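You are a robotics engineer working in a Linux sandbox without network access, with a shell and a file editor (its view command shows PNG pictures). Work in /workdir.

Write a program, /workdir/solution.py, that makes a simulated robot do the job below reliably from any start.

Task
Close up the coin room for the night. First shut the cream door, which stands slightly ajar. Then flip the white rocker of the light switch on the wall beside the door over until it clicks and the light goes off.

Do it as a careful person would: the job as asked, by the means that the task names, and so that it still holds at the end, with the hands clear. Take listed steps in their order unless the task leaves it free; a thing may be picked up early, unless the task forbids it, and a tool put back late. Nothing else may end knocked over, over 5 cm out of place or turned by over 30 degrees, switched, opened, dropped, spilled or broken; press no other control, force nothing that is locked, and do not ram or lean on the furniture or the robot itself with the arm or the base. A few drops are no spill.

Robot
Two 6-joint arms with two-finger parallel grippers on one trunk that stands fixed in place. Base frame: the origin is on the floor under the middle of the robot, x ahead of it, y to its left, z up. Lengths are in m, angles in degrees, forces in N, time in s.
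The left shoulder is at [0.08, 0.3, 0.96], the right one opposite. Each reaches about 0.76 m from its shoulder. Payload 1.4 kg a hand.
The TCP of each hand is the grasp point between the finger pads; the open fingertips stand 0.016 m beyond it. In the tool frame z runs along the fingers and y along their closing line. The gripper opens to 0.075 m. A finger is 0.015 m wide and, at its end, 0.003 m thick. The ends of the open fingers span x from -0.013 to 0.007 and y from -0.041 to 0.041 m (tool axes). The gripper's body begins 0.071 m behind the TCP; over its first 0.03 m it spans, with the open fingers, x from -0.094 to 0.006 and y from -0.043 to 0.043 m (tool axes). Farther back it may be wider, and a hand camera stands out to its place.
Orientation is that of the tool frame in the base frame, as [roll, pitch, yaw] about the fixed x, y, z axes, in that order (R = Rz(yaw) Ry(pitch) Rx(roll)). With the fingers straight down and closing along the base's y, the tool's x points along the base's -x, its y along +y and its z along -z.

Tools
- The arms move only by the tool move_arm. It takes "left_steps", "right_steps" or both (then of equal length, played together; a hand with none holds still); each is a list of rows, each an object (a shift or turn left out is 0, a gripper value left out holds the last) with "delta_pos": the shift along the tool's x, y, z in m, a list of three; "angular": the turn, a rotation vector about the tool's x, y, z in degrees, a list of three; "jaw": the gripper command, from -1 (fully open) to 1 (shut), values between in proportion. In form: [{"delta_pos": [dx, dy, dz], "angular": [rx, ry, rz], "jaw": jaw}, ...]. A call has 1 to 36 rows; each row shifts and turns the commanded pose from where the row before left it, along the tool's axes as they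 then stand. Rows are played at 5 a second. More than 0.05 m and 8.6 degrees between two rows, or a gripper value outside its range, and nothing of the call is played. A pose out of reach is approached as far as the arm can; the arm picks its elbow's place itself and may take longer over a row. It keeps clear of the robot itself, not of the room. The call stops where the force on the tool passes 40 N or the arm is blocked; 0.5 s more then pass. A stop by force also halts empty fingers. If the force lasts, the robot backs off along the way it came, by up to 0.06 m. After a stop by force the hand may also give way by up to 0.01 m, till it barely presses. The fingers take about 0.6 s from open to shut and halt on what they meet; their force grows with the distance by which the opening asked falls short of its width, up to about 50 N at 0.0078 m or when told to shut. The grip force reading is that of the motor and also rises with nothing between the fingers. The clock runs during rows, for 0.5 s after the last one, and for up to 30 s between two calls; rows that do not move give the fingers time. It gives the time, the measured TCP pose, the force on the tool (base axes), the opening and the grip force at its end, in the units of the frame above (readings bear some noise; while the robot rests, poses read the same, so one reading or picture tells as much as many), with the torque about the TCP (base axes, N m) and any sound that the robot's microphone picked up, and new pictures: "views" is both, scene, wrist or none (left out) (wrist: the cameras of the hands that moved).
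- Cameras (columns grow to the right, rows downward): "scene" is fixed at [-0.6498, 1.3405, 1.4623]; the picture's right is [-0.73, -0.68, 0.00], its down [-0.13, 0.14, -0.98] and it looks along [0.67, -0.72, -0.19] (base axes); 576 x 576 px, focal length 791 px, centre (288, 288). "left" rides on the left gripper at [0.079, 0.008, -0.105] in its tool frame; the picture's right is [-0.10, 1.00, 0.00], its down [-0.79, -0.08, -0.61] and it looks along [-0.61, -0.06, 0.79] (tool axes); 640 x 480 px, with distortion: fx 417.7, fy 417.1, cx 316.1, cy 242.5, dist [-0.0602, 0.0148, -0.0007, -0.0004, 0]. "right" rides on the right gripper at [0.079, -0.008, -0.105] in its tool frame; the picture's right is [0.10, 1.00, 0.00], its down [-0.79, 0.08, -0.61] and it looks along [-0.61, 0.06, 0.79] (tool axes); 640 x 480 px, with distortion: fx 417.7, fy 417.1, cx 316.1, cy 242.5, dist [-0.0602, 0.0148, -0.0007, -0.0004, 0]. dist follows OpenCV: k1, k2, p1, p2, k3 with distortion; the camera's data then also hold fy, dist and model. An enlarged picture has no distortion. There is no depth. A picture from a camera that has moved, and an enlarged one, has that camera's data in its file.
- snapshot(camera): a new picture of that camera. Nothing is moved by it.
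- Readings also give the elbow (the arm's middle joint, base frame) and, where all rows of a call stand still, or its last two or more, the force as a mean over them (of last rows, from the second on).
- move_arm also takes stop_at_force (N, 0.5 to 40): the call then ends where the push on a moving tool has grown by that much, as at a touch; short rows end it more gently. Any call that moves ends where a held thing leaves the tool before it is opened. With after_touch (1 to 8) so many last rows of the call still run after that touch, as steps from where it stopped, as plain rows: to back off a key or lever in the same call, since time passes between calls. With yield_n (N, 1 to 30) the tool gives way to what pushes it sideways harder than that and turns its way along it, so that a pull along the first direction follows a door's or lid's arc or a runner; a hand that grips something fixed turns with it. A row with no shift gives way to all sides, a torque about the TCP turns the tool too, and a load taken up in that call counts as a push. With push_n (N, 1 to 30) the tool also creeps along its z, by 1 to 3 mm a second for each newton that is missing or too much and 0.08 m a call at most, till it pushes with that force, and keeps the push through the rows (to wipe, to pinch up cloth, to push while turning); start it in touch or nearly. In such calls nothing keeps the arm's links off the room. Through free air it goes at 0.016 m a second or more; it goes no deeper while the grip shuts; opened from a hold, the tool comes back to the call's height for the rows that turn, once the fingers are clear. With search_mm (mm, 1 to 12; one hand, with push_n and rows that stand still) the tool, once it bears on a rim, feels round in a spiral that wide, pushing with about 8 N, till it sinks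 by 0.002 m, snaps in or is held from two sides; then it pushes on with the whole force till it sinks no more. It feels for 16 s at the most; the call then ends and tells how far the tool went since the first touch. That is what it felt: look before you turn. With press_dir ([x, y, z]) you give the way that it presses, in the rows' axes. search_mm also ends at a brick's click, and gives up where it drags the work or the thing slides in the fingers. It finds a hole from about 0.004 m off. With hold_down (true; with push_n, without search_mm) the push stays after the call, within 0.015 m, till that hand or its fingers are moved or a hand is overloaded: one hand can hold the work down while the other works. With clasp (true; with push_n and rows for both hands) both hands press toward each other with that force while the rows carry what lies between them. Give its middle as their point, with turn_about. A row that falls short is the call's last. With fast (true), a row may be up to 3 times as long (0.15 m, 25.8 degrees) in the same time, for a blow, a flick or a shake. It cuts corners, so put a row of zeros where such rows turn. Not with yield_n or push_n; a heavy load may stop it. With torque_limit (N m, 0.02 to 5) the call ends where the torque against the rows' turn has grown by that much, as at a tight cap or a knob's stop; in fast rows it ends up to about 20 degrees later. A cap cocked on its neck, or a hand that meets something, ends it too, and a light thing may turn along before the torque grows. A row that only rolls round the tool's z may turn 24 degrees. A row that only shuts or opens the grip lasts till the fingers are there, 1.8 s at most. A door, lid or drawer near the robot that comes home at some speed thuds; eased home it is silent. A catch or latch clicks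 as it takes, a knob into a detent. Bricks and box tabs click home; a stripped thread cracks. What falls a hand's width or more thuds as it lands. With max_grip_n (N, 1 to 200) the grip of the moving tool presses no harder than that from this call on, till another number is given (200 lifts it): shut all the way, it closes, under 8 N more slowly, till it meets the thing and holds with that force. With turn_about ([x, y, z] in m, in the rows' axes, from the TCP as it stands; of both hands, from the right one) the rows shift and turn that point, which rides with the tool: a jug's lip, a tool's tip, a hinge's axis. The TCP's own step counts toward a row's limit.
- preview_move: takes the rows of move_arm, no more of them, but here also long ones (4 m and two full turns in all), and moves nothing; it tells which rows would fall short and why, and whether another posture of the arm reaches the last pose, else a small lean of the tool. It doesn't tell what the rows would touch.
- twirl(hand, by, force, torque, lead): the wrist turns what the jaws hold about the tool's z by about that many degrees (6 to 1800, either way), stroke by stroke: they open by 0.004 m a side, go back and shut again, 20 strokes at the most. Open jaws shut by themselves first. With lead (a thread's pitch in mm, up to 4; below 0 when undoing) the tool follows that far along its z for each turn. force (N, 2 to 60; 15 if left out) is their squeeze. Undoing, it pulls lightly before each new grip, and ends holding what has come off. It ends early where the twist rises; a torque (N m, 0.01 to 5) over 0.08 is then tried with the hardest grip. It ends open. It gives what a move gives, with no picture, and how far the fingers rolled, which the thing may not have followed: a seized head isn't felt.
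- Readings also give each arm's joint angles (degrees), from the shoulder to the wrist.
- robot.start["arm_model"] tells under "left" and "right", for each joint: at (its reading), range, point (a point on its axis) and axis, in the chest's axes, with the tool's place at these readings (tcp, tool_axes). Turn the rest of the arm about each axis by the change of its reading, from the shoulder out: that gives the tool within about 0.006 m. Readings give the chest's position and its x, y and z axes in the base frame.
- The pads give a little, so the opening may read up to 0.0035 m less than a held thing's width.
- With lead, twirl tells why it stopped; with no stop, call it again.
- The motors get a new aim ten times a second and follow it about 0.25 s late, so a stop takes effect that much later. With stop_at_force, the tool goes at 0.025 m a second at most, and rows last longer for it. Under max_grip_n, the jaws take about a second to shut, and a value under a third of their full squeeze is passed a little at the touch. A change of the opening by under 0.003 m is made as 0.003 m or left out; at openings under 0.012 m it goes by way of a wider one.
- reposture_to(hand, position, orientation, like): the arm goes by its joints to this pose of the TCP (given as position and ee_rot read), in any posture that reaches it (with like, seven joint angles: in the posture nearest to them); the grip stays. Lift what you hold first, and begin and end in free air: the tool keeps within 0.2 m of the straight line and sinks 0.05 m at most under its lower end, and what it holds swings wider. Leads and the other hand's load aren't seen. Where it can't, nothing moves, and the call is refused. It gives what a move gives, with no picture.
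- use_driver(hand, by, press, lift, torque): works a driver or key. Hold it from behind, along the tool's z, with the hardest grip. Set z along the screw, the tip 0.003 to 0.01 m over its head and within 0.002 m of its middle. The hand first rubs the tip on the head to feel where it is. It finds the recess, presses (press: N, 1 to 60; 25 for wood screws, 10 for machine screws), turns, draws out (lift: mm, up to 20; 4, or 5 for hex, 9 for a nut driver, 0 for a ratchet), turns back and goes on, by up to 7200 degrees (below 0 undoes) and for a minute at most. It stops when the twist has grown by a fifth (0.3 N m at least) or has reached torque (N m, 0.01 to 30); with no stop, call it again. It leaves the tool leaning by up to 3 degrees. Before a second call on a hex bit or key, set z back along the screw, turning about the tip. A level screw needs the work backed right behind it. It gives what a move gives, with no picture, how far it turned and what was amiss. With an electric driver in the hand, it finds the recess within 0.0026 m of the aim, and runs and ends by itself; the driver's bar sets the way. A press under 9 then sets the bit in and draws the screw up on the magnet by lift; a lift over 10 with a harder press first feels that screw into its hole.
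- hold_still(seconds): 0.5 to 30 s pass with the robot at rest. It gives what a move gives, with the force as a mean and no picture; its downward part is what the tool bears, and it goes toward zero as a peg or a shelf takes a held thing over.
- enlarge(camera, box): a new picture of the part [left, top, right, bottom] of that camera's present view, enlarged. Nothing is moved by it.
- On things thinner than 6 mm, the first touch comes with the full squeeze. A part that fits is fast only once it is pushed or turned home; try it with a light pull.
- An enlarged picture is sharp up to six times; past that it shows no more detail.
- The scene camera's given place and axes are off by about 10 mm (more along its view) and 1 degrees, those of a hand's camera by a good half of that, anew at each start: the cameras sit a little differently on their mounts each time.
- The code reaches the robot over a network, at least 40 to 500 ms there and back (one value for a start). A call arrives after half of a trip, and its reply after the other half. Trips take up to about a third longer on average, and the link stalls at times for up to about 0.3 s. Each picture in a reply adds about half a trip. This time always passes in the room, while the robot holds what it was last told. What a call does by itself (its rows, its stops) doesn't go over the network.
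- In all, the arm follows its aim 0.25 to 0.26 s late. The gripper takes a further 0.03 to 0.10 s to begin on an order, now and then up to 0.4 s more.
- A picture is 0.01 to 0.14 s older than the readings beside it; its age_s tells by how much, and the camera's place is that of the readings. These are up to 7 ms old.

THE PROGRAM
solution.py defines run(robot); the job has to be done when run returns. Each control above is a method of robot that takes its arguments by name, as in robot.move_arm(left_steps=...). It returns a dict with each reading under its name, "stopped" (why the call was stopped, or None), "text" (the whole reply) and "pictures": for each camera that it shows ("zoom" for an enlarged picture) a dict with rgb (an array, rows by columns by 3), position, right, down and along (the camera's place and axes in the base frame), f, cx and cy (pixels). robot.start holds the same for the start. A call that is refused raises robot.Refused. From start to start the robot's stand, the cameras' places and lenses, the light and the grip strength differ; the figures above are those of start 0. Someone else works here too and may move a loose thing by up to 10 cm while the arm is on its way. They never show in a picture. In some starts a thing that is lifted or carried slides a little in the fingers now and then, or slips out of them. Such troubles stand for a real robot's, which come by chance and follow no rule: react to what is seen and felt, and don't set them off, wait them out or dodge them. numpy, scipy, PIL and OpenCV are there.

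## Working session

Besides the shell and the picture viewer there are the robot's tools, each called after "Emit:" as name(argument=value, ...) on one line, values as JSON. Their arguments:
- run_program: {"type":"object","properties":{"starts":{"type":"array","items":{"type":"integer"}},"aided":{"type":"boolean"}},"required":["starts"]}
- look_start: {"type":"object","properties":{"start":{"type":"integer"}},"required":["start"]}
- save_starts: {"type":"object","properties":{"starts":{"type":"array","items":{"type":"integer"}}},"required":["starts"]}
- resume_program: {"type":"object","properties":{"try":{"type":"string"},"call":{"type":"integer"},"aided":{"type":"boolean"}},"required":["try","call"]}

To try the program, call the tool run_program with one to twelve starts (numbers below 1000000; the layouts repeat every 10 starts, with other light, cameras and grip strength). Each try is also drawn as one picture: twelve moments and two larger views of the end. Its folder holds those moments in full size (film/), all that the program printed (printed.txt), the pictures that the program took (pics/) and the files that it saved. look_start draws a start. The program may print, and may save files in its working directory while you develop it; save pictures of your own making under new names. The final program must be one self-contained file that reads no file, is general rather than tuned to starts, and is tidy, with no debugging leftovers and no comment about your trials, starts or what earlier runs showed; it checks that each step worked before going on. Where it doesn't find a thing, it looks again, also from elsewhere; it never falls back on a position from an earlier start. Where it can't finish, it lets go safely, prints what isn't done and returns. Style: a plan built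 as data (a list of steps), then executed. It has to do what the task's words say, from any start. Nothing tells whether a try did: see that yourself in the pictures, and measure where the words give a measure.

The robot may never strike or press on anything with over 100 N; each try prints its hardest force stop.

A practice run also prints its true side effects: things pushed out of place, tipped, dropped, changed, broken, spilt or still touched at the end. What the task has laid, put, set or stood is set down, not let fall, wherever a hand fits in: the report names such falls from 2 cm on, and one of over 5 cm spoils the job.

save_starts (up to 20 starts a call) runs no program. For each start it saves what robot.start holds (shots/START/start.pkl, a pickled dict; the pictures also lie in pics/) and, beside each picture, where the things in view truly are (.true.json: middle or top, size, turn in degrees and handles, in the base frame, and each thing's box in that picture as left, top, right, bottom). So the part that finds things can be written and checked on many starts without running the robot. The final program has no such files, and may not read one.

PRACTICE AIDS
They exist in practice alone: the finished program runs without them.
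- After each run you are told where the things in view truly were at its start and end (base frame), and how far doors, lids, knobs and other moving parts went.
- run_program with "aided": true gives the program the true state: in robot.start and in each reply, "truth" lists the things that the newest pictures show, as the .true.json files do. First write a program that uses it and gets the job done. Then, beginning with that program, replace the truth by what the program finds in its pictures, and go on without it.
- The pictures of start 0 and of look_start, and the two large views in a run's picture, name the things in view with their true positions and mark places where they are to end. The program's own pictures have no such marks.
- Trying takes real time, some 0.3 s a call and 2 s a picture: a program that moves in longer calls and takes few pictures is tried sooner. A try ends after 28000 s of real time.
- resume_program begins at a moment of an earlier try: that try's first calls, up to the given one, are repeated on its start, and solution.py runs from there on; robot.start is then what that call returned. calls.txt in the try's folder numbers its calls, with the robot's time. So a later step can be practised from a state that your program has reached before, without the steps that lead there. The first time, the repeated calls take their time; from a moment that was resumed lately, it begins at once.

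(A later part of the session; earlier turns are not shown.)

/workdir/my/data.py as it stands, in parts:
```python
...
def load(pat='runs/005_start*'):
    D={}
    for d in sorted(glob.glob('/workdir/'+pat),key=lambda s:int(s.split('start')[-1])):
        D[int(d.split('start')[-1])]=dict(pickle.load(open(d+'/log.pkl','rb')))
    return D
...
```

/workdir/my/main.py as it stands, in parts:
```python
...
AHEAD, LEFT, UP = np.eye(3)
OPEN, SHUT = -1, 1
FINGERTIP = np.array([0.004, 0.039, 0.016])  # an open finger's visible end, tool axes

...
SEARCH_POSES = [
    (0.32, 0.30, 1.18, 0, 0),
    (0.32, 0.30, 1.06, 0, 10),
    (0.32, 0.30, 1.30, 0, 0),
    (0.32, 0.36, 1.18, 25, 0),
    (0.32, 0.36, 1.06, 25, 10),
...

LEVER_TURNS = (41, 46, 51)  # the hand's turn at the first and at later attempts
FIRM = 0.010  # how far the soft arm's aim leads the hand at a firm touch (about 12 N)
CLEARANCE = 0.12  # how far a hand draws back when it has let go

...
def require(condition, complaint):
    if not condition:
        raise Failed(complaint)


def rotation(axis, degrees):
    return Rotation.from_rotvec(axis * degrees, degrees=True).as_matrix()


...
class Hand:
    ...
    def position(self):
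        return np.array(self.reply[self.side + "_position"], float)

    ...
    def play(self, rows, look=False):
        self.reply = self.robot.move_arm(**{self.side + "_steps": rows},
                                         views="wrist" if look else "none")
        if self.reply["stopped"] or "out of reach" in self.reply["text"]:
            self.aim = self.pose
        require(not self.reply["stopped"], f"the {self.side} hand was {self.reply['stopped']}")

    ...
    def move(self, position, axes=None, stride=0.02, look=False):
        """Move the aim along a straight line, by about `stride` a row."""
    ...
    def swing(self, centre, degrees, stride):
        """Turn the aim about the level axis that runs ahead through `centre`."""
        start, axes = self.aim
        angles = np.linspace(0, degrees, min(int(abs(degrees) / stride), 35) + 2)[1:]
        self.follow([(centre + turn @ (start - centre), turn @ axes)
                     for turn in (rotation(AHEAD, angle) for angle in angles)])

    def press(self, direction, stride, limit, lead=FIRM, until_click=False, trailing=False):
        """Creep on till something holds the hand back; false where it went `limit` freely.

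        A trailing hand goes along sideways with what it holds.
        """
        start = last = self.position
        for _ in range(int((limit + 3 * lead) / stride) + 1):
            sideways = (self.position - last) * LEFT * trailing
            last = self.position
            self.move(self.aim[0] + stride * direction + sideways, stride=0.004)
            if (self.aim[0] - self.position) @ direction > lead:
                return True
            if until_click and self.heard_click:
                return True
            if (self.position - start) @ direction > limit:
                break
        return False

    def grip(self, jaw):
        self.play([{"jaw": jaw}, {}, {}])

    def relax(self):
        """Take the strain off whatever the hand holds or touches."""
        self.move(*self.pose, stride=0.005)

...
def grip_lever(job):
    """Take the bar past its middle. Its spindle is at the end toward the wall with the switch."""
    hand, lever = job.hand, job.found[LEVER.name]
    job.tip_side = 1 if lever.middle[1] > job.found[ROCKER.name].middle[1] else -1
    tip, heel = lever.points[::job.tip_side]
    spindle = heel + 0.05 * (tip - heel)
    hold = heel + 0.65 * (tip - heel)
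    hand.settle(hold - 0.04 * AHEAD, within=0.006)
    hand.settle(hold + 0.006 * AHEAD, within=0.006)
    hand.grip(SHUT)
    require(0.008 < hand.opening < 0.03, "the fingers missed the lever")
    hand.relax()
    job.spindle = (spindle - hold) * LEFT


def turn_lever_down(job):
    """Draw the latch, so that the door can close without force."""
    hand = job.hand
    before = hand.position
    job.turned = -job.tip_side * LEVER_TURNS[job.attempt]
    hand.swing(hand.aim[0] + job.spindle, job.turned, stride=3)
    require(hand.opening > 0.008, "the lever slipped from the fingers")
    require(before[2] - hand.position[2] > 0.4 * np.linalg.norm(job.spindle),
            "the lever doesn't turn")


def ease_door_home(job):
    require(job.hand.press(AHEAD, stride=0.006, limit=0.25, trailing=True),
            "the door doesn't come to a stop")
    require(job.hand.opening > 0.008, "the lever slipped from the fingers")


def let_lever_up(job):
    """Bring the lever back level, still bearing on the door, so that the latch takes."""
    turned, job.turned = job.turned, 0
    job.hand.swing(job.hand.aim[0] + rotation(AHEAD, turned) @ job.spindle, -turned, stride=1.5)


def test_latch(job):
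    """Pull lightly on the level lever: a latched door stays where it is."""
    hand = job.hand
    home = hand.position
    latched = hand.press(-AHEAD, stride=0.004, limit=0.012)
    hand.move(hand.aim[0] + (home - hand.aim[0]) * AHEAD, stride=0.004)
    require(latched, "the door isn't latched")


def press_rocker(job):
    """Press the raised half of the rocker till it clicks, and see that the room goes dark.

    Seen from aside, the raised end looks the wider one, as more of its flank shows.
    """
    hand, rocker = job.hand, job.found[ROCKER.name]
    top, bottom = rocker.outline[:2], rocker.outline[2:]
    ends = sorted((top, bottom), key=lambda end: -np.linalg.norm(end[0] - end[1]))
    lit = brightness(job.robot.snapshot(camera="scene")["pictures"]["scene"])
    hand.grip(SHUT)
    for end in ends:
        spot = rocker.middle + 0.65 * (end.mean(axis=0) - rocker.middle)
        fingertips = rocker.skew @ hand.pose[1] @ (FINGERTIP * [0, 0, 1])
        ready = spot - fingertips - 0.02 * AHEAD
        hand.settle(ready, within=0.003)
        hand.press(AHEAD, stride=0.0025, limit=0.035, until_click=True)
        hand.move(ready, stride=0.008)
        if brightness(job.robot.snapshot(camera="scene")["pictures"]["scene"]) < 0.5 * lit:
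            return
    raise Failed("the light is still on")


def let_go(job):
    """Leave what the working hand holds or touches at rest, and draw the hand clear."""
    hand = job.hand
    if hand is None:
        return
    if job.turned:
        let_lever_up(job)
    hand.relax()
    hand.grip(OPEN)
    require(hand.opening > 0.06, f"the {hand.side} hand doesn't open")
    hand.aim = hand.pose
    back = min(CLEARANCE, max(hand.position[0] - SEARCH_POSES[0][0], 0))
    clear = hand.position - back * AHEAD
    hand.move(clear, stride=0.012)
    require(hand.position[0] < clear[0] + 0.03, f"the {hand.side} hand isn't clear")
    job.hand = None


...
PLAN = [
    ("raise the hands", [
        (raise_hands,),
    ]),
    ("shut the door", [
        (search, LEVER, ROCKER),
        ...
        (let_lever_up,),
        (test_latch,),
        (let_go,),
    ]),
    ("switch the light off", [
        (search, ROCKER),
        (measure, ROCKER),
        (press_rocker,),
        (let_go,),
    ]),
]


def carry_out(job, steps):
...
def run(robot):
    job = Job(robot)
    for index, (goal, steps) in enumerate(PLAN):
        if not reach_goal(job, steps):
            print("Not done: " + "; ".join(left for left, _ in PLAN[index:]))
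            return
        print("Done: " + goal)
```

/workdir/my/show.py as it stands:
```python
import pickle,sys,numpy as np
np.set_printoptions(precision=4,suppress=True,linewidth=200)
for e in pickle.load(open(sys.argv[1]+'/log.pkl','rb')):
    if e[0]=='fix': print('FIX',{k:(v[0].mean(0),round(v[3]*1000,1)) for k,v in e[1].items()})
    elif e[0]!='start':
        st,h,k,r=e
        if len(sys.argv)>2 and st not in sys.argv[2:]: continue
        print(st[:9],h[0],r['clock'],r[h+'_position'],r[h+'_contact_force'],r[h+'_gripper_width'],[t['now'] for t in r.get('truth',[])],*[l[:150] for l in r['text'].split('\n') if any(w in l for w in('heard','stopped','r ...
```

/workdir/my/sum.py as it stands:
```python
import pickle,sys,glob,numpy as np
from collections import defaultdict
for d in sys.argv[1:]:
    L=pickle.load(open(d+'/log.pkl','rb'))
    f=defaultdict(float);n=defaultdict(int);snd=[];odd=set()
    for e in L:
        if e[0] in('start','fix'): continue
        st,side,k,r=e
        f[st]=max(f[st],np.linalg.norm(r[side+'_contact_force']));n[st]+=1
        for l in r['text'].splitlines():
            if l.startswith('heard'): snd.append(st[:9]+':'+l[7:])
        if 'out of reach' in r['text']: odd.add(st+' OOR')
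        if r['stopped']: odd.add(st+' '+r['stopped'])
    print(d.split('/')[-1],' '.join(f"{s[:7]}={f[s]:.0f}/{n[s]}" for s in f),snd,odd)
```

```bash
cd /workdir && cp my/main.py my/main_v1.py && python3 - <<'EOF'
s=open('my/main.py').read()
def rep(a,b):
    global s
    assert s.count(a)==1,(a,s.count(a))
    s=s.replace(a,b)
rep('''FIRM = 0.010  # how far the soft arm's aim leads the hand at a firm touch (about 12 N)
''','''FIRM = 0.009  # how far the soft arm's aim leads the hand at a firm touch (10 to 20 N)
EMPTY = 0.008  # fingers that shut to less than this hold nothing
''')
rep('''    def press(self, direction, stride, limit, lead=FIRM, until_click=False, trailing=False):
        """Creep on till something holds the hand back; false where it went `limit` freely.

        A trailing hand goes along sideways with what it holds.
        """
        start = last = self.position
        for _ in range(int((limit + 3 * lead) / stride) + 1):
            sideways = (self.position - last) * LEFT * trailing
            last = self.position
            self.move(self.aim[0] + stride * direction + sideways, stride=0.004)
            if (self.aim[0] - self.position) @ direction > lead:
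                return True
            if until_click and self.heard_click:
                return True
''','''    def lead(self, direction):
        """How far the aim lies beyond the hand, which is a measure of its push."""
        return (self.aim[0] - self.position) @ direction

    def press(self, direction, stride, limit, until_click=False, trailing=False):
        """Creep on till something holds the hand back; false where it went `limit` freely.

        A trailing hand goes along sideways with what it holds.
        """
        start = last = self.position
        for _ in range(int(2 * (limit + 2 * FIRM) / stride)):
            step = np.clip(FIRM + 0.001 - self.lead(direction), 0, stride)
            sideways = (self.position - last) * LEFT * trailing
            last = self.position
            self.move(self.aim[0] + step * direction + sideways, stride=0.004)
            if self.lead(direction) > FIRM or (until_click and self.heard_click):
                return True
''')
rep('''    def grip(self, jaw):
        self.play([{"jaw": jaw}, {}, {}])
''','''    def shut(self):
        self.play([{"jaw": 1}, {}, {}])

    def open(self):
        self.play([{"jaw": -1}, {}, {}])
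        self.aim = self.pose
        require(self.opening > 0.06, f"the {self.side} hand doesn't open")
''')
rep('''OPEN, SHUT = -1, 1
''','')
rep('''    hand.grip(SHUT)
    require(0.008 < hand.opening < 0.03,''','''    hand.shut()
    require(EMPTY < hand.opening < 0.03,''')
rep('''    require(hand.opening > 0.008, "the lever slipped''','''    require(hand.opening > EMPTY, "the lever slipped''')
rep('''    require(job.hand.opening > 0.008, "the lever slipped''','''    require(job.hand.opening > EMPTY, "the lever slipped''')
rep('''    """Bring the lever back level, still bearing on the door, so that the latch takes."""
    turned, job.turned = job.turned, 0
    job.hand.swing(job.hand.aim[0] + rotation(AHEAD, turned) @ job.spindle, -turned, stride=1.5)
''','''    """Ease the lever back onto its stop, still bearing on the door, so that the latch takes."""
    hand = job.hand
    turned, job.turned = job.turned, 0
    spindle = hand.aim[0] + rotation(AHEAD, turned) @ job.spindle
    hand.swing(spindle, -0.8 * turned, stride=2.5)
    hand.swing(spindle, -0.28 * turned, stride=0.4)
    require(hand.opening > EMPTY, "the lever slipped from the fingers")
''')
rep('''    hand.grip(SHUT)
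    for end in ends:''','''    hand.shut()
    for end in ends:''')
rep('''    if job.turned:
        let_lever_up(job)
    hand.relax()
    hand.grip(OPEN)
    require(hand.opening > 0.06, f"the {hand.side} hand doesn't open")
    hand.aim = hand.pose
    back = min(CLEARANCE, max(hand.position[0] - SEARCH_POSES[0][0], 0))
    clear = hand.position - back * AHEAD
    hand.move(clear, stride=0.012)
    require(hand.position[0] < clear[0] + 0.03, f"the {hand.side} hand isn't clear")
    job.hand = None
''','''    if hand.opening > EMPTY:
        if job.turned:
            let_lever_up(job)
        hand.relax()
        hand.open()
    back = np.clip(hand.position[0] - SEARCH_POSES[0][0], 0, CLEARANCE)
    clear = hand.position - back * AHEAD
    hand.move(clear, stride=0.012)
    require(hand.position[0] < clear[0] + 0.03, f"the {hand.side} hand isn't clear")
    hand.open()
    job.hand, job.turned = None, 0
''')
rep('''        (test_latch,),
        (let_go,),
    ]),
''','''        (test_latch,),
    ]),
    ("let go of the lever", [
        (let_go,),
    ]),
''')
rep('''        (press_rocker,),
        (let_go,),
    ]),
''','''        (press_rocker,),
    ]),
    ("draw the hand clear", [
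        (let_go,),
    ]),
''')
rep('''"; ".join(left for left, _ in PLAN[index:])''','''"; ".join(name for name, _ in PLAN[index:])''')
open('my/main.py','w').write(s)
EOF
cat > my/wrap.py <<'EOF'


# ---- development wrapper
import pickle as _pk
_run=run
_carry=carry_out
_LOG=[];_cur=[''];_job=[None]
def carry_out(job,steps):
    _job[0]=job
    for s in steps:
        _cur[0]=s[0].__name__
        ok=_carry(job,[s])
        if s[0] in (search,measure): _LOG.append(('fix',{k:tuple(v) for k,v in job.found.items()}))
        if not ok: return False
    return True
class _R:
    def __init__(s,r): s.r=r;s.start=r.start;s.Refused=r.Refused
    def snapshot(s,**k): return s.r.snapshot(**k)
    def move_arm(s,**k):
        side='left' if 'left_steps' in k else 'right'
        r=s.r.move_arm(**k);q=dict(r);q['aim']=_job[0].hands[side=='right'].aim[0].copy()
        _LOG.append((_cur[0],side,k,q));return r
def run(robot):
    _LOG.append(('start',robot.start))
    try: _run(_R(robot))
    finally: _pk.dump(_LOG,open('log.pkl','wb'))
EOF
sed -i "s/r\[h+'_position'\],r\[h+'_contact_force'\]/r[h+'_position'],np.round(1000*(r['aim']-r[h+'_position']),1).tolist() if 'aim' in r else '',r[h+'_contact_force']/" my/show.py
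cat my/main.py my/wrap.py > solution.py && python3 -c "import solution"
```

```text
(no output)
```

Emit:
run_program(starts=[2,5,10,13,14,15,16,17], aided=true)

```text
start 2: the program ran to its end; ended at 113 s after 64 calls; force stops 0; side effects: none; picture: runs/008_start2/film.png
truly, at the start (base frame, m): door middle [0.624, 0.45, 0.999], turned to 7.0 degrees (shut 0.0, open 100.0); light switch rocker middle [0.636, -0.25, 1.243], turned to 7.0 degrees (shut -7.0, open 7.0); door lever middle [0.589, 0.164, 1.021], turned to -0.0 degrees (shut 0.0, open 40.0)
truly, at the end (base frame, m): door middle [0.671, 0.45, 0.999], turned to 0.1 degrees (shut 0.0, open 100.0); light switch rocker middle [0.636, -0.25, 1.243], turned to -6.9 degrees (shut -7.0, open 7.0); door lever middle [0.671, 0.161, 1.021], turned to -0.0 degrees (shut 0.0, open 40.0)
truly, parts that move: door turns from 0 (shut) to 100 (open) degrees: 7 at the start, -0 to 7 on the way, 0.1 at the end; light switch rocker turns from -7 (shut) to 7 (open) degrees: 7 at the start, -6.9 to 7 on the way, -6.9 at the end; door lever turns from 0 (shut) to 40 (open) degrees: -0 at the start, -0 to 34.9 on the way, -0 at the end
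Done: raise the hands
Done: shut the door
Done: let go of the lever
Done: switch the light off
Done: draw the hand clear

start 5: the program ran to its end; ended at 104 s after 65 calls; force stops 0; side effects: none; picture: runs/008_start5/film.png
truly, at the start (base frame, m): door middle [0.624, 0.45, 0.999], turned to 7.0 degrees (shut 0.0, open 100.0); light switch rocker middle [0.636, -0.25, 1.243], turned to 7.0 degrees (shut -7.0, open 7.0); door lever middle [0.589, 0.164, 1.021], turned to -0.0 degrees (shut 0.0, open 40.0)
truly, at the end (base frame, m): door middle [0.671, 0.45, 0.999], turned to 0.1 degrees (shut 0.0, open 100.0); light switch rocker middle [0.636, -0.25, 1.243], turned to -6.9 degrees (shut -7.0, open 7.0); door lever middle [0.67, 0.161, 1.021], turned to -0.0 degrees (shut 0.0, open 40.0)
truly, parts that move: door turns from 0 (shut) to 100 (open) degrees: 7 at the start, -0 to 7 on the way, 0.1 at the end; light switch rocker turns from -7 (shut) to 7 (open) degrees: 7 at the start, -6.9 to 7 on the way, -6.9 at the end; door lever turns from 0 (shut) to 40 (open) degrees: -0 at the start, -0 to 37.5 on the way, -0 at the end
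Done: raise the hands
Done: shut the door
Done: let go of the lever
Done: switch the light off
Done: draw the hand clear

start 10: the program ran to its end; ended at 109 s after 65 calls; force stops 0; side effects: none; picture: runs/008_start10/film.png
truly, at the start (base frame, m): door middle [0.624, 0.5, 0.999], turned to 7.0 degrees (shut 0.0, open 100.0); light switch rocker middle [0.636, -0.2, 1.243], turned to 7.0 degrees (shut -7.0, open 7.0); door lever middle [0.589, 0.214, 1.021], turned to -0.0 degrees (shut 0.0, open 40.0)
truly, at the end (base frame, m): door middle [0.672, 0.5, 0.999], turned to -0.0 degrees (shut 0.0, open 100.0); light switch rocker middle [0.636, -0.2, 1.243], turned to -6.9 degrees (shut -7.0, open 7.0); door lever middle [0.672, 0.211, 1.021], turned to -0.0 degrees (shut 0.0, open 40.0)
truly, parts that move: door turns from 0 (shut) to 100 (open) degrees: 7 at the start, -0 to 7 on the way, -0 at the end; light switch rocker turns from -7 (shut) to 7 (open) degrees: 7 at the start, -6.9 to 7 on the way, -6.9 at the end; door lever turns from 0 (shut) to 40 (open) degrees: -0 at the start, -0 to 40 on the way, -0 at the end
Done: raise the hands
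Done: shut the door
Done: let go of the lever
Done: switch the light off
Done: draw the hand clear

start 13: the program ran to its end; ended at 114 s after 64 calls; force stops 0; side effects: none; picture: runs/008_start13/film.png
truly, at the start (base frame, m): door middle [0.624, 0.5, 0.999], turned to 7.0 degrees (shut 0.0, open 100.0); light switch rocker middle [0.636, -0.2, 1.243], turned to 7.0 degrees (shut -7.0, open 7.0); door lever middle [0.589, 0.214, 1.021], turned to -0.0 degrees (shut 0.0, open 40.0)
truly, at the end (base frame, m): door middle [0.671, 0.5, 0.999], turned to 0.1 degrees (shut 0.0, open 100.0); light switch rocker middle [0.636, -0.2, 1.243], turned to -6.9 degrees (shut -7.0, open 7.0); door lever middle [0.671, 0.211, 1.021], turned to -0.0 degrees (shut 0.0, open 40.0)
truly, parts that move: door turns from 0 (shut) to 100 (open) degrees: 7 at the start, -0 to 7 on the way, 0.1 at the end; light switch rocker turns from -7 (shut) to 7 (open) degrees: 7 at the start, -6.9 to 7 on the way, -6.9 at the end; door lever turns from 0 (shut) to 40 (open) degrees: -0 at the start, -0 to 37.5 on the way, -0 at the end
Done: raise the hands
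Done: shut the door
Done: let go of the lever
Done: switch the light off
Done: draw the hand clear

start 14: the program ran to its end; ended at 102 s after 66 calls; force stops 0; side effects: none; picture: runs/008_start14/film.png
truly, at the start (base frame, m): door middle [0.574, 0.45, 0.999], turned to 7.0 degrees (shut 0.0, open 100.0); light switch rocker middle [0.586, -0.25, 1.243], turned to 7.0 degrees (shut -7.0, open 7.0); door lever middle [0.539, 0.164, 1.021], turned to -0.0 degrees (shut 0.0, open 40.0)
truly, at the end (base frame, m): door middle [0.621, 0.45, 0.999], turned to 0.1 degrees (shut 0.0, open 100.0); light switch rocker middle [0.586, -0.25, 1.243], turned to -7.0 degrees (shut -7.0, open 7.0); door lever middle [0.62, 0.161, 1.021], turned to -0.0 degrees (shut 0.0, open 40.0)
truly, parts that move: door turns from 0 (shut) to 100 (open) degrees: 7 at the start, -0 to 7 on the way, 0.1 at the end; light switch rocker turns from -7 (shut) to 7 (open) degrees: 7 at the start, -7 to 7 on the way, -7 at the end; door lever turns from 0 (shut) to 40 (open) degrees: -0 at the start, -0 to 37.6 on the way, -0 at the end
Done: raise the hands
Done: shut the door
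Done: let go of the lever
Done: switch the light off
Done: draw the hand clear

start 15: the program ran to its end; ended at 97 s after 64 calls; force stops 0; side effects: none; picture: runs/008_start15/film.png
truly, at the start (base frame, m): door middle [0.624, 0.45, 0.999], turned to 7.0 degrees (shut 0.0, open 100.0); light switch rocker middle [0.636, -0.25, 1.243], turned to 7.0 degrees (shut -7.0, open 7.0); door lever middle [0.589, 0.164, 1.021], turned to -0.0 degrees (shut 0.0, open 40.0)
truly, at the end (base frame, m): door middle [0.671, 0.45, 0.999], turned to 0.1 degrees (shut 0.0, open 100.0); light switch rocker middle [0.636, -0.25, 1.243], turned to -6.9 degrees (shut -7.0, open 7.0); door lever middle [0.67, 0.161, 1.021], turned to -0.0 degrees (shut 0.0, open 40.0)
truly, parts that move: door turns from 0 (shut) to 100 (open) degrees: 7 at the start, -0 to 7 on the way, 0.1 at the end; light switch rocker turns from -7 (shut) to 7 (open) degrees: 7 at the start, -6.9 to 7 on the way, -6.9 at the end; door lever turns from 0 (shut) to 40 (open) degrees: -0 at the start, -0 to 37.2 on the way, -0 at the end
Done: raise the hands
Done: shut the door
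Done: let go of the lever
Done: switch the light off
Done: draw the hand clear

start 16: the program ran to its end; ended at 102 s after 63 calls; force stops 0; side effects: none; picture: runs/008_start16/film.png
truly, at the start (base frame, m): door middle [0.624, 0.5, 0.999], turned to 7.0 degrees (shut 0.0, open 100.0); light switch rocker middle [0.636, -0.2, 1.243], turned to 7.0 degrees (shut -7.0, open 7.0); door lever middle [0.589, 0.214, 1.021], turned to -0.0 degrees (shut 0.0, open 40.0)
truly, at the end (base frame, m): door middle [0.671, 0.5, 0.999], turned to 0.1 degrees (shut 0.0, open 100.0); light switch rocker middle [0.636, -0.2, 1.243], turned to -7.0 degrees (shut -7.0, open 7.0); door lever middle [0.67, 0.211, 1.021], turned to -0.0 degrees (shut 0.0, open 40.0)
truly, parts that move: door turns from 0 (shut) to 100 (open) degrees: 7 at the start, -0 to 7 on the way, 0.1 at the end; light switch rocker turns from -7 (shut) to 7 (open) degrees: 7 at the start, -7 to 7 on the way, -7 at the end; door lever turns from 0 (shut) to 40 (open) degrees: -0 at the start, -0 to 37.6 on the way, -0 at the end
Done: raise the hands
Done: shut the door
Done: let go of the lever
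Done: switch the light off
Done: draw the hand clear

start 17: the program ran to its end; ended at 98 s after 66 calls; force stops 0; side effects: none; picture: runs/008_start17/film.png
truly, at the start (base frame, m): door middle [0.574, 0.45, 0.999], turned to 7.0 degrees (shut 0.0, open 100.0); light switch rocker middle [0.586, -0.25, 1.243], turned to 7.0 degrees (shut -7.0, open 7.0); door lever middle [0.539, 0.164, 1.021], turned to -0.0 degrees (shut 0.0, open 40.0)
truly, at the end (base frame, m): door middle [0.621, 0.45, 0.999], turned to 0.1 degrees (shut 0.0, open 100.0); light switch rocker middle [0.586, -0.25, 1.243], turned to -7.0 degrees (shut -7.0, open 7.0); door lever middle [0.62, 0.161, 1.021], turned to -0.0 degrees (shut 0.0, open 40.0)
truly, parts that move: door turns from 0 (shut) to 100 (open) degrees: 7 at the start, -0 to 7 on the way, 0.1 at the end; light switch rocker turns from -7 (shut) to 7 (open) degrees: 7 at the start, -7 to 7 on the way, -7 at the end; door lever turns from 0 (shut) to 40 (open) degrees: -0 at the start, -0 to 37.6 on the way, -0 at the end
Done: raise the hands
Done: shut the door
Done: let go of the lever
Done: switch the light off
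Done: draw the hand clear
```

```bash
cd /workdir && python3 my/sum.py runs/008_start*; python3 my/show.py runs/008_start2 | grep -v FIX | sed -n '12,70p' | cut -c1-200; python3 - <<'EOF'
import pickle,glob,numpy as np
for d in sorted(glob.glob('/workdir/runs/008_start*')):
    L=pickle.load(open(d+'/log.pkl','rb'))
    free=[];rock=[]
    for e in L:
        if e[0]=='ease_door_home' and e[3]['truth']:
            r=e[3]
            free.append(1000*(r['aim'][0]-r['left_position'][0]))
        if e[0]=='press_rocker':
            r=e[3]; rock.append(1000*(r['aim'][0]-r['right_position'][0]))
    print(d[-8:],np.round(free,1).tolist(),np.round(rock,1).tolist())
EOF
```

```text
008_start10 raise_h=4/4 search=3/4 measure=5/8 grip_le=7/4 turn_le=2/1 ease_do=26/15 let_lev=21/2 test_la=15/7 let_go=7/6 press_r=10/12 ['ease_door:click', 'let_lever:thud', 'press_roc:click'] set()
008_start13 raise_h=3/4 search=3/4 measure=7/8 grip_le=3/4 turn_le=3/1 ease_do=20/15 let_lev=17/2 test_la=18/7 let_go=6/6 press_r=9/11 ['ease_door:click', 'let_lever:thud', 'press_roc:click'] set()
008_start14 raise_h=3/4 search=3/5 measure=4/8 grip_le=7/4 turn_le=3/1 ease_do=16/16 let_lev=18/2 test_la=19/7 let_go=7/6 press_r=9/11 ['ease_door:click', 'press_roc:click'] set()
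008_start15 raise_h=2/4 search=4/5 measure=5/8 grip_le=5/4 turn_le=3/1 ease_do=20/15 let_lev=17/2 test_la=21/7 let_go=5/6 press_r=7/10 ['ease_door:click', 'press_roc:click'] set()
008_start16 raise_h=3/4 search=3/4 measure=5/8 grip_le=6/4 turn_le=3/1 ease_do=19/15 let_lev=17/2 test_la=20/7 let_go=5/6 press_r=12/10 ['ease_door:click', 'press_roc:click'] set()
008_start17 raise_h=4/4 search=3/5 measure=5/8 grip_le=4/4 turn_le=4/1 ease_do=17/16 let_lev=17/2 test_la=22/7 let_go=3/6 press_r=10/11 ['ease_door:click', 'press_roc:click'] set()
008_start2 raise_h=3/4 search=4/5 measure=4/8 grip_le=4/4 turn_le=2/1 ease_do=24/15 let_lev=18/2 test_la=19/7 let_go=5/6 press_r=10/10 ['ease_door:click', 'press_roc:click'] set()
008_start5 raise_h=3/4 search=4/5 measure=6/8 grip_le=6/4 turn_le=3/1 ease_do=19/16 let_lev=17/2 test_la=23/7 let_go=7/6 press_r=12/10 ['ease_door:click', 'press_roc:click'] set()
grip_leve l 28.6 [0.479, 0.2107, 1.0122] [2.6, -0.9, 3.1] [-3.2, 1.2, 0.5] 0.0749 [7.0, 7.0, -0.0]
grip_leve l 30.6 [0.5246, 0.2105, 1.0164] [2.8, -0.2, -0.9] [-3.9, 1.0, 0.3] 0.0749 [7.0, 7.0, -0.0]
grip_leve l 32.3 [0.5258, 0.2099, 1.0172] [1.6, 0.4, -1.7] [-1.7, -0.2, 0.9] 0.0169 [7.0, 7.0, -0.0]
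grip_leve l 33.3 [0.5258, 0.2088, 1.0174] [0.0, 1.1, -0.2] [-0.3, -0.5, 1.1] 0.0161 [6.9, 7.0, -0.0]
turn_leve l 37.0 [0.5269, 0.1943, 0.9764] [-1.1, -1.9, -6.1] [-1.1, -0.9, -1.0] 0.0161 [6.8, 7.0, 34.6]
ease_door l 38.2 [0.5305, 0.1938, 0.976] [1.3, -1.4, -5.7] [-4.2, -0.2, 3.3] 0.0161 [6.5, 7.0, 34.7]
ease_door l 39.4 [0.5356, 0.1927, 0.976] [2.2, -0.8, -5.7] [-4.1, 0.9, 2.9] 0.0161 [6.1, 7.0, 34.8]
ease_door l 40.6 [0.5413, 0.1918, 0.9758] [2.5, -1.0, -5.5] [-7.5, 0.2, 2.8] 0.0161 [5.6, 7.0, 34.9]
ease_door l 41.8 [0.5473, 0.1907, 0.9759] [2.5, -0.8, -5.6] [-4.7, -1.2, 1.4] 0.0161 [5.1, 7.0, 34.9]
ease_door l 43.0 [0.5531, 0.1899, 0.976] [2.7, -1.1, -5.7] [-3.9, -1.3, 2.0] 0.0161 [4.6, 7.0, 34.9]
ease_door l 44.1 [0.5592, 0.1891, 0.976] [2.6, -1.1, -5.7] [-7.2, 1.0, 1.8] 0.0161 [4.0, 7.0, 34.9]
ease_door l 45.3 [0.5659, 0.1879, 0.9762] [1.9, -0.7, -5.9] [-5.2, -0.4, 1.2] 0.0159 [3.4, 7.0, 34.9]
ease_door l 46.5 [0.5713, 0.187, 0.9762] [2.5, -1.0, -5.9] [-5.1, -0.5, 1.9] 0.0159 [3.0, 7.0, 34.9]
ease_door l 47.7 [0.5775, 0.1864, 0.9763] [2.3, -1.3, -6.0] [-5.3, -0.9, 1.6] 0.0159 [2.4, 7.0, 34.9]
ease_door l 48.9 [0.5832, 0.1859, 0.9762] [2.6, -1.4, -5.9] [-4.7, 0.4, 1.6] 0.0159 [1.9, 7.0, 34.8]
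ease_door l 50.1 [0.5887, 0.1854, 0.9764] [3.1, -1.4, -6.1] [-5.3, -0.4, 2.3] 0.0159 [1.4, 7.0, 34.8]
ease_door l 51.3 [0.5951, 0.1848, 0.9765] [2.7, -1.3, -6.2] [-7.9, 0.2, 1.8] 0.0159 [0.9, 7.0, 34.8]
ease_door l 52.5 [0.6017, 0.1842, 0.9765] [2.1, -1.3, -6.2] [-4.5, 0.4, 1.4] 0.0159 [0.3, 7.0, 34.8] heard: click
ease_door l 53.7 [0.6055, 0.1839, 0.9766] [4.3, -1.6, -6.3] [-8.5, 0.1, 2.2] 0.0159 [-0.0, 7.0, 34.8]
ease_door l 54.9 [0.6062, 0.1837, 0.976] [9.3, -1.7, -5.7] [-23.5, 5.0, 2.7] 0.0159 [-0.0, 7.0, 34.8]
let_lever l 58.5 [0.6061, 0.1978, 1.0106] [9.4, 1.0, -3.6] [-17.5, 3.1, 0.7] 0.0159 [-0.0, 7.0, 5.1]
let_lever l 65.1 [0.6059, 0.1982, 1.0175] [9.6, 1.2, 3.8] [-15.0, 1.1, 0.3] 0.0159 [-0.0, 7.0, -0.0]
test_latc l 66.2 [0.6057, 0.1982, 1.0178] [5.8, 1.2, 3.5] [-6.6, -1.5, 0.2] 0.0159 [-0.0, 7.0, -0.0]
test_latc l 67.5 [0.6057, 0.1981, 1.0182] [1.8, 1.3, 3.1] [0.4, -2.7, 0.2] 0.0159 [-0.0, 7.0, -0.0]
test_latc l 68.6 [0.6044, 0.1984, 1.0183] [-0.9, 1.0, 3.0] [4.3, -3.3, 0.3] 0.0159 [0.1, 7.0, -0.0]
test_latc l 69.8 [0.6032, 0.198, 1.0185] [-3.7, 1.4, 2.8] [9.7, -4.2, -1.0] 0.0159 [0.1, 7.0, -0.0]
test_latc l 71.0 [0.6026, 0.1964, 1.0187] [-7.1, 3.0, 2.6] [14.2, -4.1, -0.1] 0.0159 [0.1, 7.0, -0.0]
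test_latc l 72.0 [0.6022, 0.196, 1.0189] [-9.6, 3.4, 2.4] [18.4, -5.4, -0.5] 0.0159 [0.2, 7.0, -0.0]
test_latc l 73.6 [0.6033, 0.1976, 1.0181] [2.6, 1.8, 3.2] [-4.0, 2.6, -0.8] 0.0159 [0.1, 7.0, -0.0]
let_go l 74.6 [0.6035, 0.1971, 1.0178] [-0.2, 0.5, 0.3] [1.1, -0.5, 2.0] 0.0159 [0.1, 7.0, -0.0]
let_go l 76.4 [0.6036, 0.1977, 1.018] [-0.3, -0.1, 0.1] [1.0, 0.0, 1.3] 0.0749 [0.1, 7.0, -0.0]
let_go l 79.2 [0.4849, 0.1975, 1.0162] [-1.3, 0.2, 1.8] [4.0, -1.7, -0.8] 0.0749 [0.1, 7.0, -0.0]
let_go l 80.5 [0.4849, 0.1974, 1.0161] [-1.3, 0.3, 1.9] [3.3, -0.9, 0.4] 0.0749 [0.1, 7.0, -0.0]
search l 84.2 [0.3166, 0.3003, 1.178] [3.4, -0.3, 2.0] [-0.9, -1.8, -0.1] 0.0749 [0.1, 7.0, -0.0]
search r 85.7 [0.32, -0.2999, 1.179] [0.0, -0.1, 1.0] [-0.8, 1.4, 0.4] 0.0749 [0.1, 7.0, -0.0]
measure r 88.4 [0.3962, -0.3629, 1.2698] [-0.2, 0.8, 1.2] [-0.8, 1.4, -3.3] 0.0749 [0.1, 7.0, -0.0]
measure r 90.6 [0.443, -0.3423, 1.2304] [0.9, 1.1, -3.6] [-0.1, -1.1, 1.6] 0.0749 [0.1, 7.0, -0.0]
measure r 92.9 [0.5129, -0.3046, 1.2483] [2.8, 2.0, 3.2] [-2.6, 0.2, -3.4] 0.0749 [0.1, 7.0, -0.0]
measure r 94.8 [0.5513, -0.2862, 1.2587] [2.5, 2.4, -0.3] [-2.9, -2.2, -2.6] 0.0749 [0.1, 7.0, -0.0]
press_roc r 97.3 [0.5523, -0.2854, 1.2589] [1.5, 1.6, -0.5] [-0.9, -0.6, 0.0] 0.0 [0.1, 7.0, -0.0]
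press_roc r 99.7 [0.5959, -0.248, 1.2694] [2.4, 2.3, -2.5] [-6.3, -1.6, -4.3] 0.0 [0.1, 7.0, -0.0]
press_roc r 100.6 [0.5988, -0.2475, 1.2683] [2.0, 1.8, -1.4] [-5.9, -1.0, -3.9] 0.0 [0.1, 7.0, -0.0]
press_roc r 101.6 [0.6015, -0.2471, 1.2691] [1.8, 1.4, -2.2] [-5.2, -1.6, -3.4] 0.0 [0.1, 7.0, -0.0]
press_roc r 102.6 [0.6031, -0.2473, 1.2695] [2.7, 1.6, -2.6] [-6.7, -1.8, -4.5] 0.0 [0.1, 7.0, -0.0]
press_roc r 103.6 [0.6057, -0.247, 1.2696] [2.6, 1.3, -2.7] [-4.5, -0.2, -2.6] 0.0 [0.1, 7.0, -0.0]
press_roc r 104.6 [0.6086, -0.2465, 1.2679] [2.2, 0.8, -1.0] [-3.8, -0.7, -3.4] 0.0 [0.1, 7.0, -0.0]
press_roc r 105.6 [0.61, -0.2469, 1.2687] [3.3, 1.2, -1.8] [-5.7, -1.3, -4.4] 0.0 [0.1, 4.2, -0.0]
press_roc r 106.6 [0.6127, -0.2468, 1.269] [3.1, 1.1, -2.1] [-8.5, -1.5, -5.0] 0.0 [0.1, -6.9, -0.0] heard: click
press_roc r 108.0 [0.6009, -0.2478, 1.2633] [-4.1, 0.5, 4.1] [4.8, 1.4, 2.2] 0.0 [0.1, -6.9, -0.0]
let_go r 111.2 [0.4833, -0.2486, 1.2651] [-2.4, 0.8, -1.8] [4.0, 0.0, 2.7] 0.0 [0.1, -6.9, -0.0]
let_go r 113.0 [0.4829, -0.249, 1.2642] [-2.0, 1.2, -0.9] [1.6, -0.1, 2.1] 0.0749 [0.1, -6.9, -0.0]
_start10 [0.9, 1.3, 1.4, 1.7, 2.4, 2.0, 1.1, 1.1, 1.5, 2.0, 1.8, 2.4, 2.2, 4.4, 9.6] [1.1, 2.0, 2.8, 2.9, 2.9, 2.7, 2.8, 3.5, 4.1, 4.4, 3.8, -3.9]
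_start13 [1.6, 2.2, 1.7, 2.4, 2.3, 2.9, 3.0, 2.8, 2.8, 2.3, 2.6, 2.7, 2.8, 4.0, 9.6] [1.3, 2.5, 3.1, 2.8, 3.1, 3.3, 3.5, 2.9, 4.0, 3.8, -4.0]
_start14 [3.6, 4.0, 3.2, 3.3, 3.3, 4.0, 4.5, 4.6, 3.9, 4.5, 3.7, 4.2, 4.5, 3.1, 8.3, 9.9] [1.1, 2.1, 2.1, 2.2, 2.4, 2.3, 2.6, 3.2, 3.7, 2.3, -3.1]
_start15 [2.7, 2.6, 2.9, 3.4, 2.9, 2.2, 3.5, 2.9, 2.8, 3.2, 3.7, 3.6, 3.1, 3.6, 9.1] [2.1, 1.5, 2.0, 2.3, 2.3, 2.3, 2.5, 3.3, 3.6, -5.3]
_start16 [1.7, 2.3, 3.7, 3.7, 3.5, 2.7, 2.7, 3.4, 3.3, 3.1, 3.3, 4.2, 3.3, 3.5, 9.0] [2.9, 1.4, 1.9, 1.7, 2.3, 2.3, 3.0, 3.2, 3.1, -4.8]
_start17 [2.8, 3.2, 3.0, 3.3, 3.5, 4.3, 3.8, 3.9, 3.7, 4.3, 4.3, 5.4, 4.3, 4.2, 7.3, 9.8] [1.8, 1.7, 2.0, 2.1, 1.8, 2.3, 2.4, 2.2, 2.6, 2.2, -2.9]
8_start2 [1.3, 2.2, 2.5, 2.5, 2.7, 2.6, 1.9, 2.5, 2.3, 2.6, 3.1, 2.7, 2.1, 4.3, 9.3] [1.5, 2.4, 2.0, 1.8, 2.7, 2.6, 2.2, 3.3, 3.1, -4.1]
8_start5 [2.9, 3.4, 4.2, 3.0, 3.7, 4.0, 3.5, 3.4, 3.8, 3.5, 4.6, 4.5, 4.1, 2.7, 8.2, 9.7] [2.9, 3.2, 3.3, 4.0, 2.8, 4.0, 3.7, 4.5, 4.3, -2.4]
```

```bash
cd /workdir && for s in 10 13 14 15; do echo == $s; python3 my/show.py runs/008_start$s grip_lever turn_lever_down let_lever_up let_go | grep -v FIX | grep ' l ' | cut -c1-200; done; python3 - <<'EOF'
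import pickle
L=pickle.load(open('/workdir/runs/008_start13/log.pkl','rb'))
for e in L:
    if e[0]=='let_lever_up': print(e[3]['text'][:900]);print('--')
EOF
```

```text
== 10
grip_leve l 25.4 [0.4769, 0.2523, 1.0219] [3.3, -1.3, 3.5] [-3.9, 1.2, 1.4] 0.075 [7.0, 7.0, -0.0]
grip_leve l 27.4 [0.5237, 0.2504, 1.0256] [3.1, 0.6, -0.6] [-6.3, 2.3, -1.1] 0.075 [7.0, 7.0, -0.0]
grip_leve l 29.1 [0.524, 0.2507, 1.0226] [2.8, 0.3, 2.4] [-3.8, 0.0, 0.0] 0.0158 [7.0, 7.0, 2.4]
grip_leve l 30.1 [0.5235, 0.2499, 1.0226] [0.5, 0.8, 0.0] [1.7, 0.3, 0.1] 0.0158 [7.0, 7.0, 2.4]
turn_leve l 33.6 [0.5256, 0.236, 0.9823] [-1.6, -2.9, -6.9] [-1.5, -0.9, 1.3] 0.0161 [6.7, 7.0, 40.0]
let_lever l 54.1 [0.6056, 0.2403, 1.0131] [8.0, 0.6, -0.8] [-17.5, 0.3, 0.6] 0.0158 [-0.0, 7.0, 10.3]
let_lever l 60.7 [0.6062, 0.2407, 1.025] [7.4, 0.8, 1.7] [-21.1, -0.3, -0.1] 0.0158 [-0.0, 7.0, -0.0] heard: thud
let_go l 69.7 [0.6049, 0.2403, 1.0259] [0.0, 0.3, -0.2] [0.9, -0.4, -0.5] 0.0158 [-0.0, 7.0, -0.0]
let_go l 71.8 [0.605, 0.2404, 1.0258] [-0.1, 0.2, -0.1] [-1.6, -1.1, 1.4] 0.075 [-0.0, 7.0, -0.0]
let_go l 74.6 [0.4894, 0.2419, 1.0223] [-4.4, -1.5, 3.5] [4.7, -1.2, 0.8] 0.075 [-0.0, 7.0, -0.0]
let_go l 75.9 [0.4894, 0.2418, 1.0222] [-4.4, -1.4, 3.6] [2.5, 0.0, -0.3] 0.075 [-0.0, 7.0, -0.0]
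== 13
grip_leve l 26.8 [0.4788, 0.2541, 1.0154] [1.8, -0.9, 3.4] [-2.1, 2.0, 0.0] 0.0749 [7.0, 7.0, -0.0]
grip_leve l 28.9 [0.5239, 0.2532, 1.0179] [3.1, -0.1, 0.9] [-2.3, -1.3, 0.3] 0.0749 [7.0, 7.0, -0.0]
grip_leve l 30.7 [0.525, 0.2529, 1.0196] [2.0, 0.2, -0.8] [-2.7, 0.4, -0.3] 0.0161 [7.0, 7.0, -0.0]
grip_leve l 31.7 [0.5246, 0.2521, 1.0195] [0.4, 0.8, 0.1] [1.3, -0.1, 0.2] 0.0161 [7.0, 7.0, -0.0]
turn_leve l 35.3 [0.5253, 0.2384, 0.9772] [-0.3, -3.1, -4.7] [1.2, -0.4, 3.2] 0.0161 [6.9, 7.0, 37.2]
let_lever l 57.6 [0.6057, 0.2416, 1.0095] [9.3, 0.3, -0.1] [-16.8, 0.8, 0.8] 0.0159 [-0.0, 7.0, 7.9]
let_lever l 64.4 [0.6057, 0.2419, 1.0193] [9.3, 0.6, 4.4] [-9.8, -1.9, 1.0] 0.0159 [-0.0, 7.0, -0.0] heard: thud
let_go l 74.2 [0.6038, 0.2414, 1.02] [-0.2, -0.4, -0.2] [2.7, -1.3, -1.2] 0.0159 [0.1, 7.0, -0.0]
let_go l 75.9 [0.6037, 0.2411, 1.0199] [-0.1, -0.1, -0.1] [1.6, -0.7, 0.3] 0.0749 [0.1, 7.0, -0.0]
let_go l 78.8 [0.4858, 0.2414, 1.017] [-2.1, -0.3, 2.9] [5.7, -2.2, -0.8] 0.0749 [0.1, 7.0, -0.0]
let_go l 80.2 [0.4855, 0.2412, 1.017] [-1.8, -0.1, 2.9] [4.1, -0.5, -0.1] 0.0749 [0.1, 7.0, -0.0]
== 14
grip_leve l 25.6 [0.437, 0.2078, 1.0066] [3.2, -1.4, 3.0] [-6.2, 2.8, 0.0] 0.075 [7.0, 7.0, -0.0]
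grip_leve l 27.4 [0.4834, 0.2069, 1.0062] [3.4, -1.0, 2.9] [-4.9, 1.5, 0.8] 0.075 [7.0, 7.0, -0.0]
grip_leve l 29.0 [0.4851, 0.206, 1.0092] [1.7, -0.1, -0.1] [-3.0, -0.5, 0.0] 0.0161 [7.0, 7.0, 0.3]
grip_leve l 29.8 [0.4849, 0.2056, 1.0093] [0.2, 0.4, -0.1] [0.1, -1.3, -0.5] 0.0161 [7.0, 7.0, 0.3]
turn_leve l 33.2 [0.4849, 0.1922, 0.9642] [0.2, -3.8, -2.0] [-0.6, -0.8, 2.8] 0.0161 [6.9, 7.0, 37.2]
let_lever l 52.7 [0.5658, 0.1946, 0.9999] [8.7, -0.3, -0.9] [-17.9, 3.0, 0.4] 0.016 [-0.0, 7.0, 7.2]
let_lever l 59.1 [0.5659, 0.1951, 1.0095] [8.6, -0.2, 3.8] [-11.9, 0.7, 0.5] 0.016 [-0.0, 7.0, -0.0]
let_go l 67.2 [0.5629, 0.1937, 1.0096] [0.2, 0.4, 0.1] [0.9, -0.7, 0.3] 0.016 [0.1, 7.0, -0.0]
let_go l 69.2 [0.5628, 0.1936, 1.0094] [0.3, 0.5, 0.3] [1.2, -0.2, -0.7] 0.075 [0.1, 7.0, -0.0]
let_go l 71.8 [0.4454, 0.194, 1.0119] [-2.6, -0.4, -2.5] [6.4, -1.2, -3.0] 0.075 [0.1, 7.0, -0.0]
let_go l 73.0 [0.4451, 0.1939, 1.0118] [-2.3, -0.3, -2.4] [3.7, -0.6, -1.2] 0.075 [0.1, 7.0, -0.0]
== 15
grip_leve l 24.9 [0.4779, 0.2078, 1.0156] [2.4, -1.0, 2.9] [-4.0, 0.8, -0.1] 0.0749 [7.0, 7.0, -0.0]
grip_leve l 26.6 [0.5239, 0.2076, 1.0189] [2.0, -0.5, -0.4] [-4.6, 1.9, 0.5] 0.0749 [7.0, 7.0, -0.0]
grip_leve l 28.2 [0.5245, 0.2066, 1.0197] [1.4, 0.5, -1.2] [-2.2, 0.3, 0.0] 0.0158 [7.0, 7.0, -0.0]
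grip_leve l 29.0 [0.5244, 0.2064, 1.0197] [0.1, 0.2, 0.0] [-0.6, -1.0, 0.1] 0.0158 [7.0, 7.0, -0.0]
turn_leve l 32.4 [0.5246, 0.1916, 0.9761] [-0.1, -2.6, -3.5] [-0.5, 0.1, 3.2] 0.0158 [6.9, 7.0, 36.9]
let_lever l 50.2 [0.6056, 0.1945, 1.0101] [8.9, 0.3, -0.6] [-16.8, 1.3, 0.9] 0.0158 [-0.0, 7.0, 7.4]
let_lever l 56.5 [0.6053, 0.1952, 1.0196] [9.2, 0.2, 4.2] [-14.4, 2.3, -0.2] 0.0158 [-0.0, 7.0, -0.0]
let_go l 64.2 [0.6033, 0.1947, 1.0201] [-0.3, -0.9, -0.2] [1.7, -1.1, 0.4] 0.0158 [0.1, 7.0, -0.0]
let_go l 65.8 [0.6033, 0.1946, 1.0202] [-0.3, -0.8, -0.3] [3.1, -0.9, -0.1] 0.0749 [0.1, 7.0, -0.0]
let_go l 68.4 [0.4835, 0.1953, 1.0187] [-0.2, -0.7, 1.5] [4.8, -1.3, -0.7] 0.0749 [0.1, 7.0, -0.0]
let_go l 69.5 [0.4835, 0.1953, 1.0186] [-0.2, -0.7, 1.6] [2.8, -0.6, -0.7] 0.0749 [0.1, 7.0, -0.0]
clock: 57.6
left_position: [0.6057, 0.2416, 1.0095]
left_ee_rot: [99.5, 10.2, 90.9]
left_contact_force: [-16.8, 0.8, 0.8]
left_ft_torque: [-0.2, -0.06, -0.14]
left_gripper_width: 0.0159
left_grip_force: 53.1
left_joint angles: [14.6, 21.8, 0.0, 118.0, -40.1, 103.6, -77.4]
left_elbow: [0.1739, 0.2699, 1.2049]
right_position: [0.3205, -0.299, 1.1783]
right_ee_rot: [-90.2, -0.1, -90.3]
right_contact_force: [0.3, 0.8, 0.9]
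right_ft_torque: [-0.01, 0.04, 0.03]
right_gripper_width: 0.0749
right_grip_force: 0.0
right_joint angles: [26.0, -59.2, 0.0, 143.5, 6.0, 116.3, -90.0]
right_elbow: [-0.126, -0.391, 1.0951]
left joints allow a turn about the tool's z of: [40.0, -190.0]
chest position: [-0.0005, -0.0001, 0.96]
chest axes: [[1.0, 0.0, 0.0005], [0.0, 1.0, 0.0001], [-0.0005, -0.0001, 1.0]]
--
clock: 64.4
left_position: [0.6057, 0.2419, 1.0193]
left_ee_rot: [100.2, 1.6, 91.6]
left_contact_force: [-9.8, -1.9, 1.0]
left_ft_torque: [-0.66, 0.06, -0.02]
left_gripper_width: 0.0159
left_grip_force: 53.4
left_joint angles: [15.4, 21.5, 0.0, 116.6, -37.4, 106.5, -85.3]
left_elbow: [0.172, 0.269, 1.2059]
right_position: [0.3205, -0.299, 1.1783]
right_ee_rot: [-90.2, -0.1, -90.3]
right_contact_force: [0.6, 0.6, 1.2]
right_ft_torque: [-0.01, 0.03, -0.01]
right_gripper_width: 0.0749
right_grip_force: 0.0
right_joint angles: [26.0, -59.2, 0.0, 143.5, 6.0, 116.3, -90.0]
right_elbow: [-0.126, -0.391, 1.0951]
left joints allow a turn about the tool's z of: [20.0, -200.0]
chest position: [-0.0004, -0.0001, 0.96]
chest axes: [[1.0, 0.0, 0.0005], [0.0, 1.0, 0.0], [-0.0005, 0.0, 1.0]]
heard: thud
--
```

```bash
cd /workdir && python3 - <<'EOF'
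s=open('my/main.py').read()
def rep(a,b):
    global s
    assert s.count(a)==1,(a,s.count(a))
    s=s.replace(a,b)
rep('''FIRM = 0.009  # how far the soft arm's aim leads the hand at a firm touch (10 to 20 N)
''','''LIGHT, FIRM = 0.009, 0.013  # how far the soft arm's aim leads the hand at such a push
''')
rep('''    def press(self, direction, stride, limit, until_click=False, trailing=False):
        """Creep on till something holds the hand back; false where it went `limit` freely.

        A trailing hand goes along sideways with what it holds.
        """
        start = last = self.position
        for _ in range(int(2 * (limit + 2 * FIRM) / stride)):
            step = np.clip(FIRM + 0.001 - self.lead(direction), 0, stride)
''','''    def press(self, direction, push, stride, limit, until_click=False, trailing=False):
        """Creep on till something stands up to that push; false where it went `limit` freely.

        A trailing hand goes along sideways with what it holds.
        """
        start = last = self.position
        for _ in range(int(2 * (limit + 2 * push) / stride)):
            step = np.clip(push + 0.001 - self.lead(direction), 0, stride)
''')
rep('''            if self.lead(direction) > FIRM or (until_click''','''            if self.lead(direction) > push or (until_click''')
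rep('''    require(job.hand.press(AHEAD, stride=0.006, limit=0.25, trailing=True),
            "the door doesn't come to a stop")
    require(job.hand.opening > EMPTY, "the lever slipped from the fingers")
''','''    """Swing the door to till it clicks, then bring it lightly against its frame."""
    hand = job.hand
    require(hand.press(AHEAD, FIRM, stride=0.006, limit=0.25, until_click=True, trailing=True)
            and hand.press(AHEAD, LIGHT, stride=0.004, limit=0.25, trailing=True),
            "the door doesn't come to a stop")
    require(hand.opening > EMPTY, "the lever slipped from the fingers")
''')
rep('''hand.press(-AHEAD, stride=0.004, limit=0.012)''','''hand.press(-AHEAD, LIGHT, stride=0.004, limit=0.012)''')
rep('''hand.press(AHEAD, stride=0.0025, limit=0.035, until_click=True)''','''hand.press(AHEAD, FIRM, stride=0.0025, limit=0.035, until_click=True)''')
open('my/main.py','w').write(s)
EOF
# dev variant: too small a first lever turn, wrong rocker end first
python3 - <<'EOF'
s=open('/workdir/my/main.py').read()
s=s.replace("LEVER_TURNS = (41, 46, 51)","LEVER_TURNS = (6, 41, 46)")
s=s.replace("> 0.4 * np.linalg.norm(job.spindle)","> -0.1 * np.linalg.norm(job.spindle)")
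s=s.replace("key=lambda end: -np.linalg","key=lambda end: np.linalg")
open('/workdir/solution.py','w').write(s+open('/workdir/my/wrap.py').read())
EOF
python3 -c "import solution"; cat runs/008_start13/calls.txt | sed -n '30,40p' | cut -c1-250
```

```text
30 54.0 s move_arm
31 57.6 s move_arm
32 64.4 s move_arm
33 65.5 s move_arm
34 66.8 s move_arm
35 68.1 s move_arm
36 69.3 s move_arm
37 70.5 s move_arm
38 71.5 s move_arm
39 73.2 s move_arm
40 74.2 s move_arm
```

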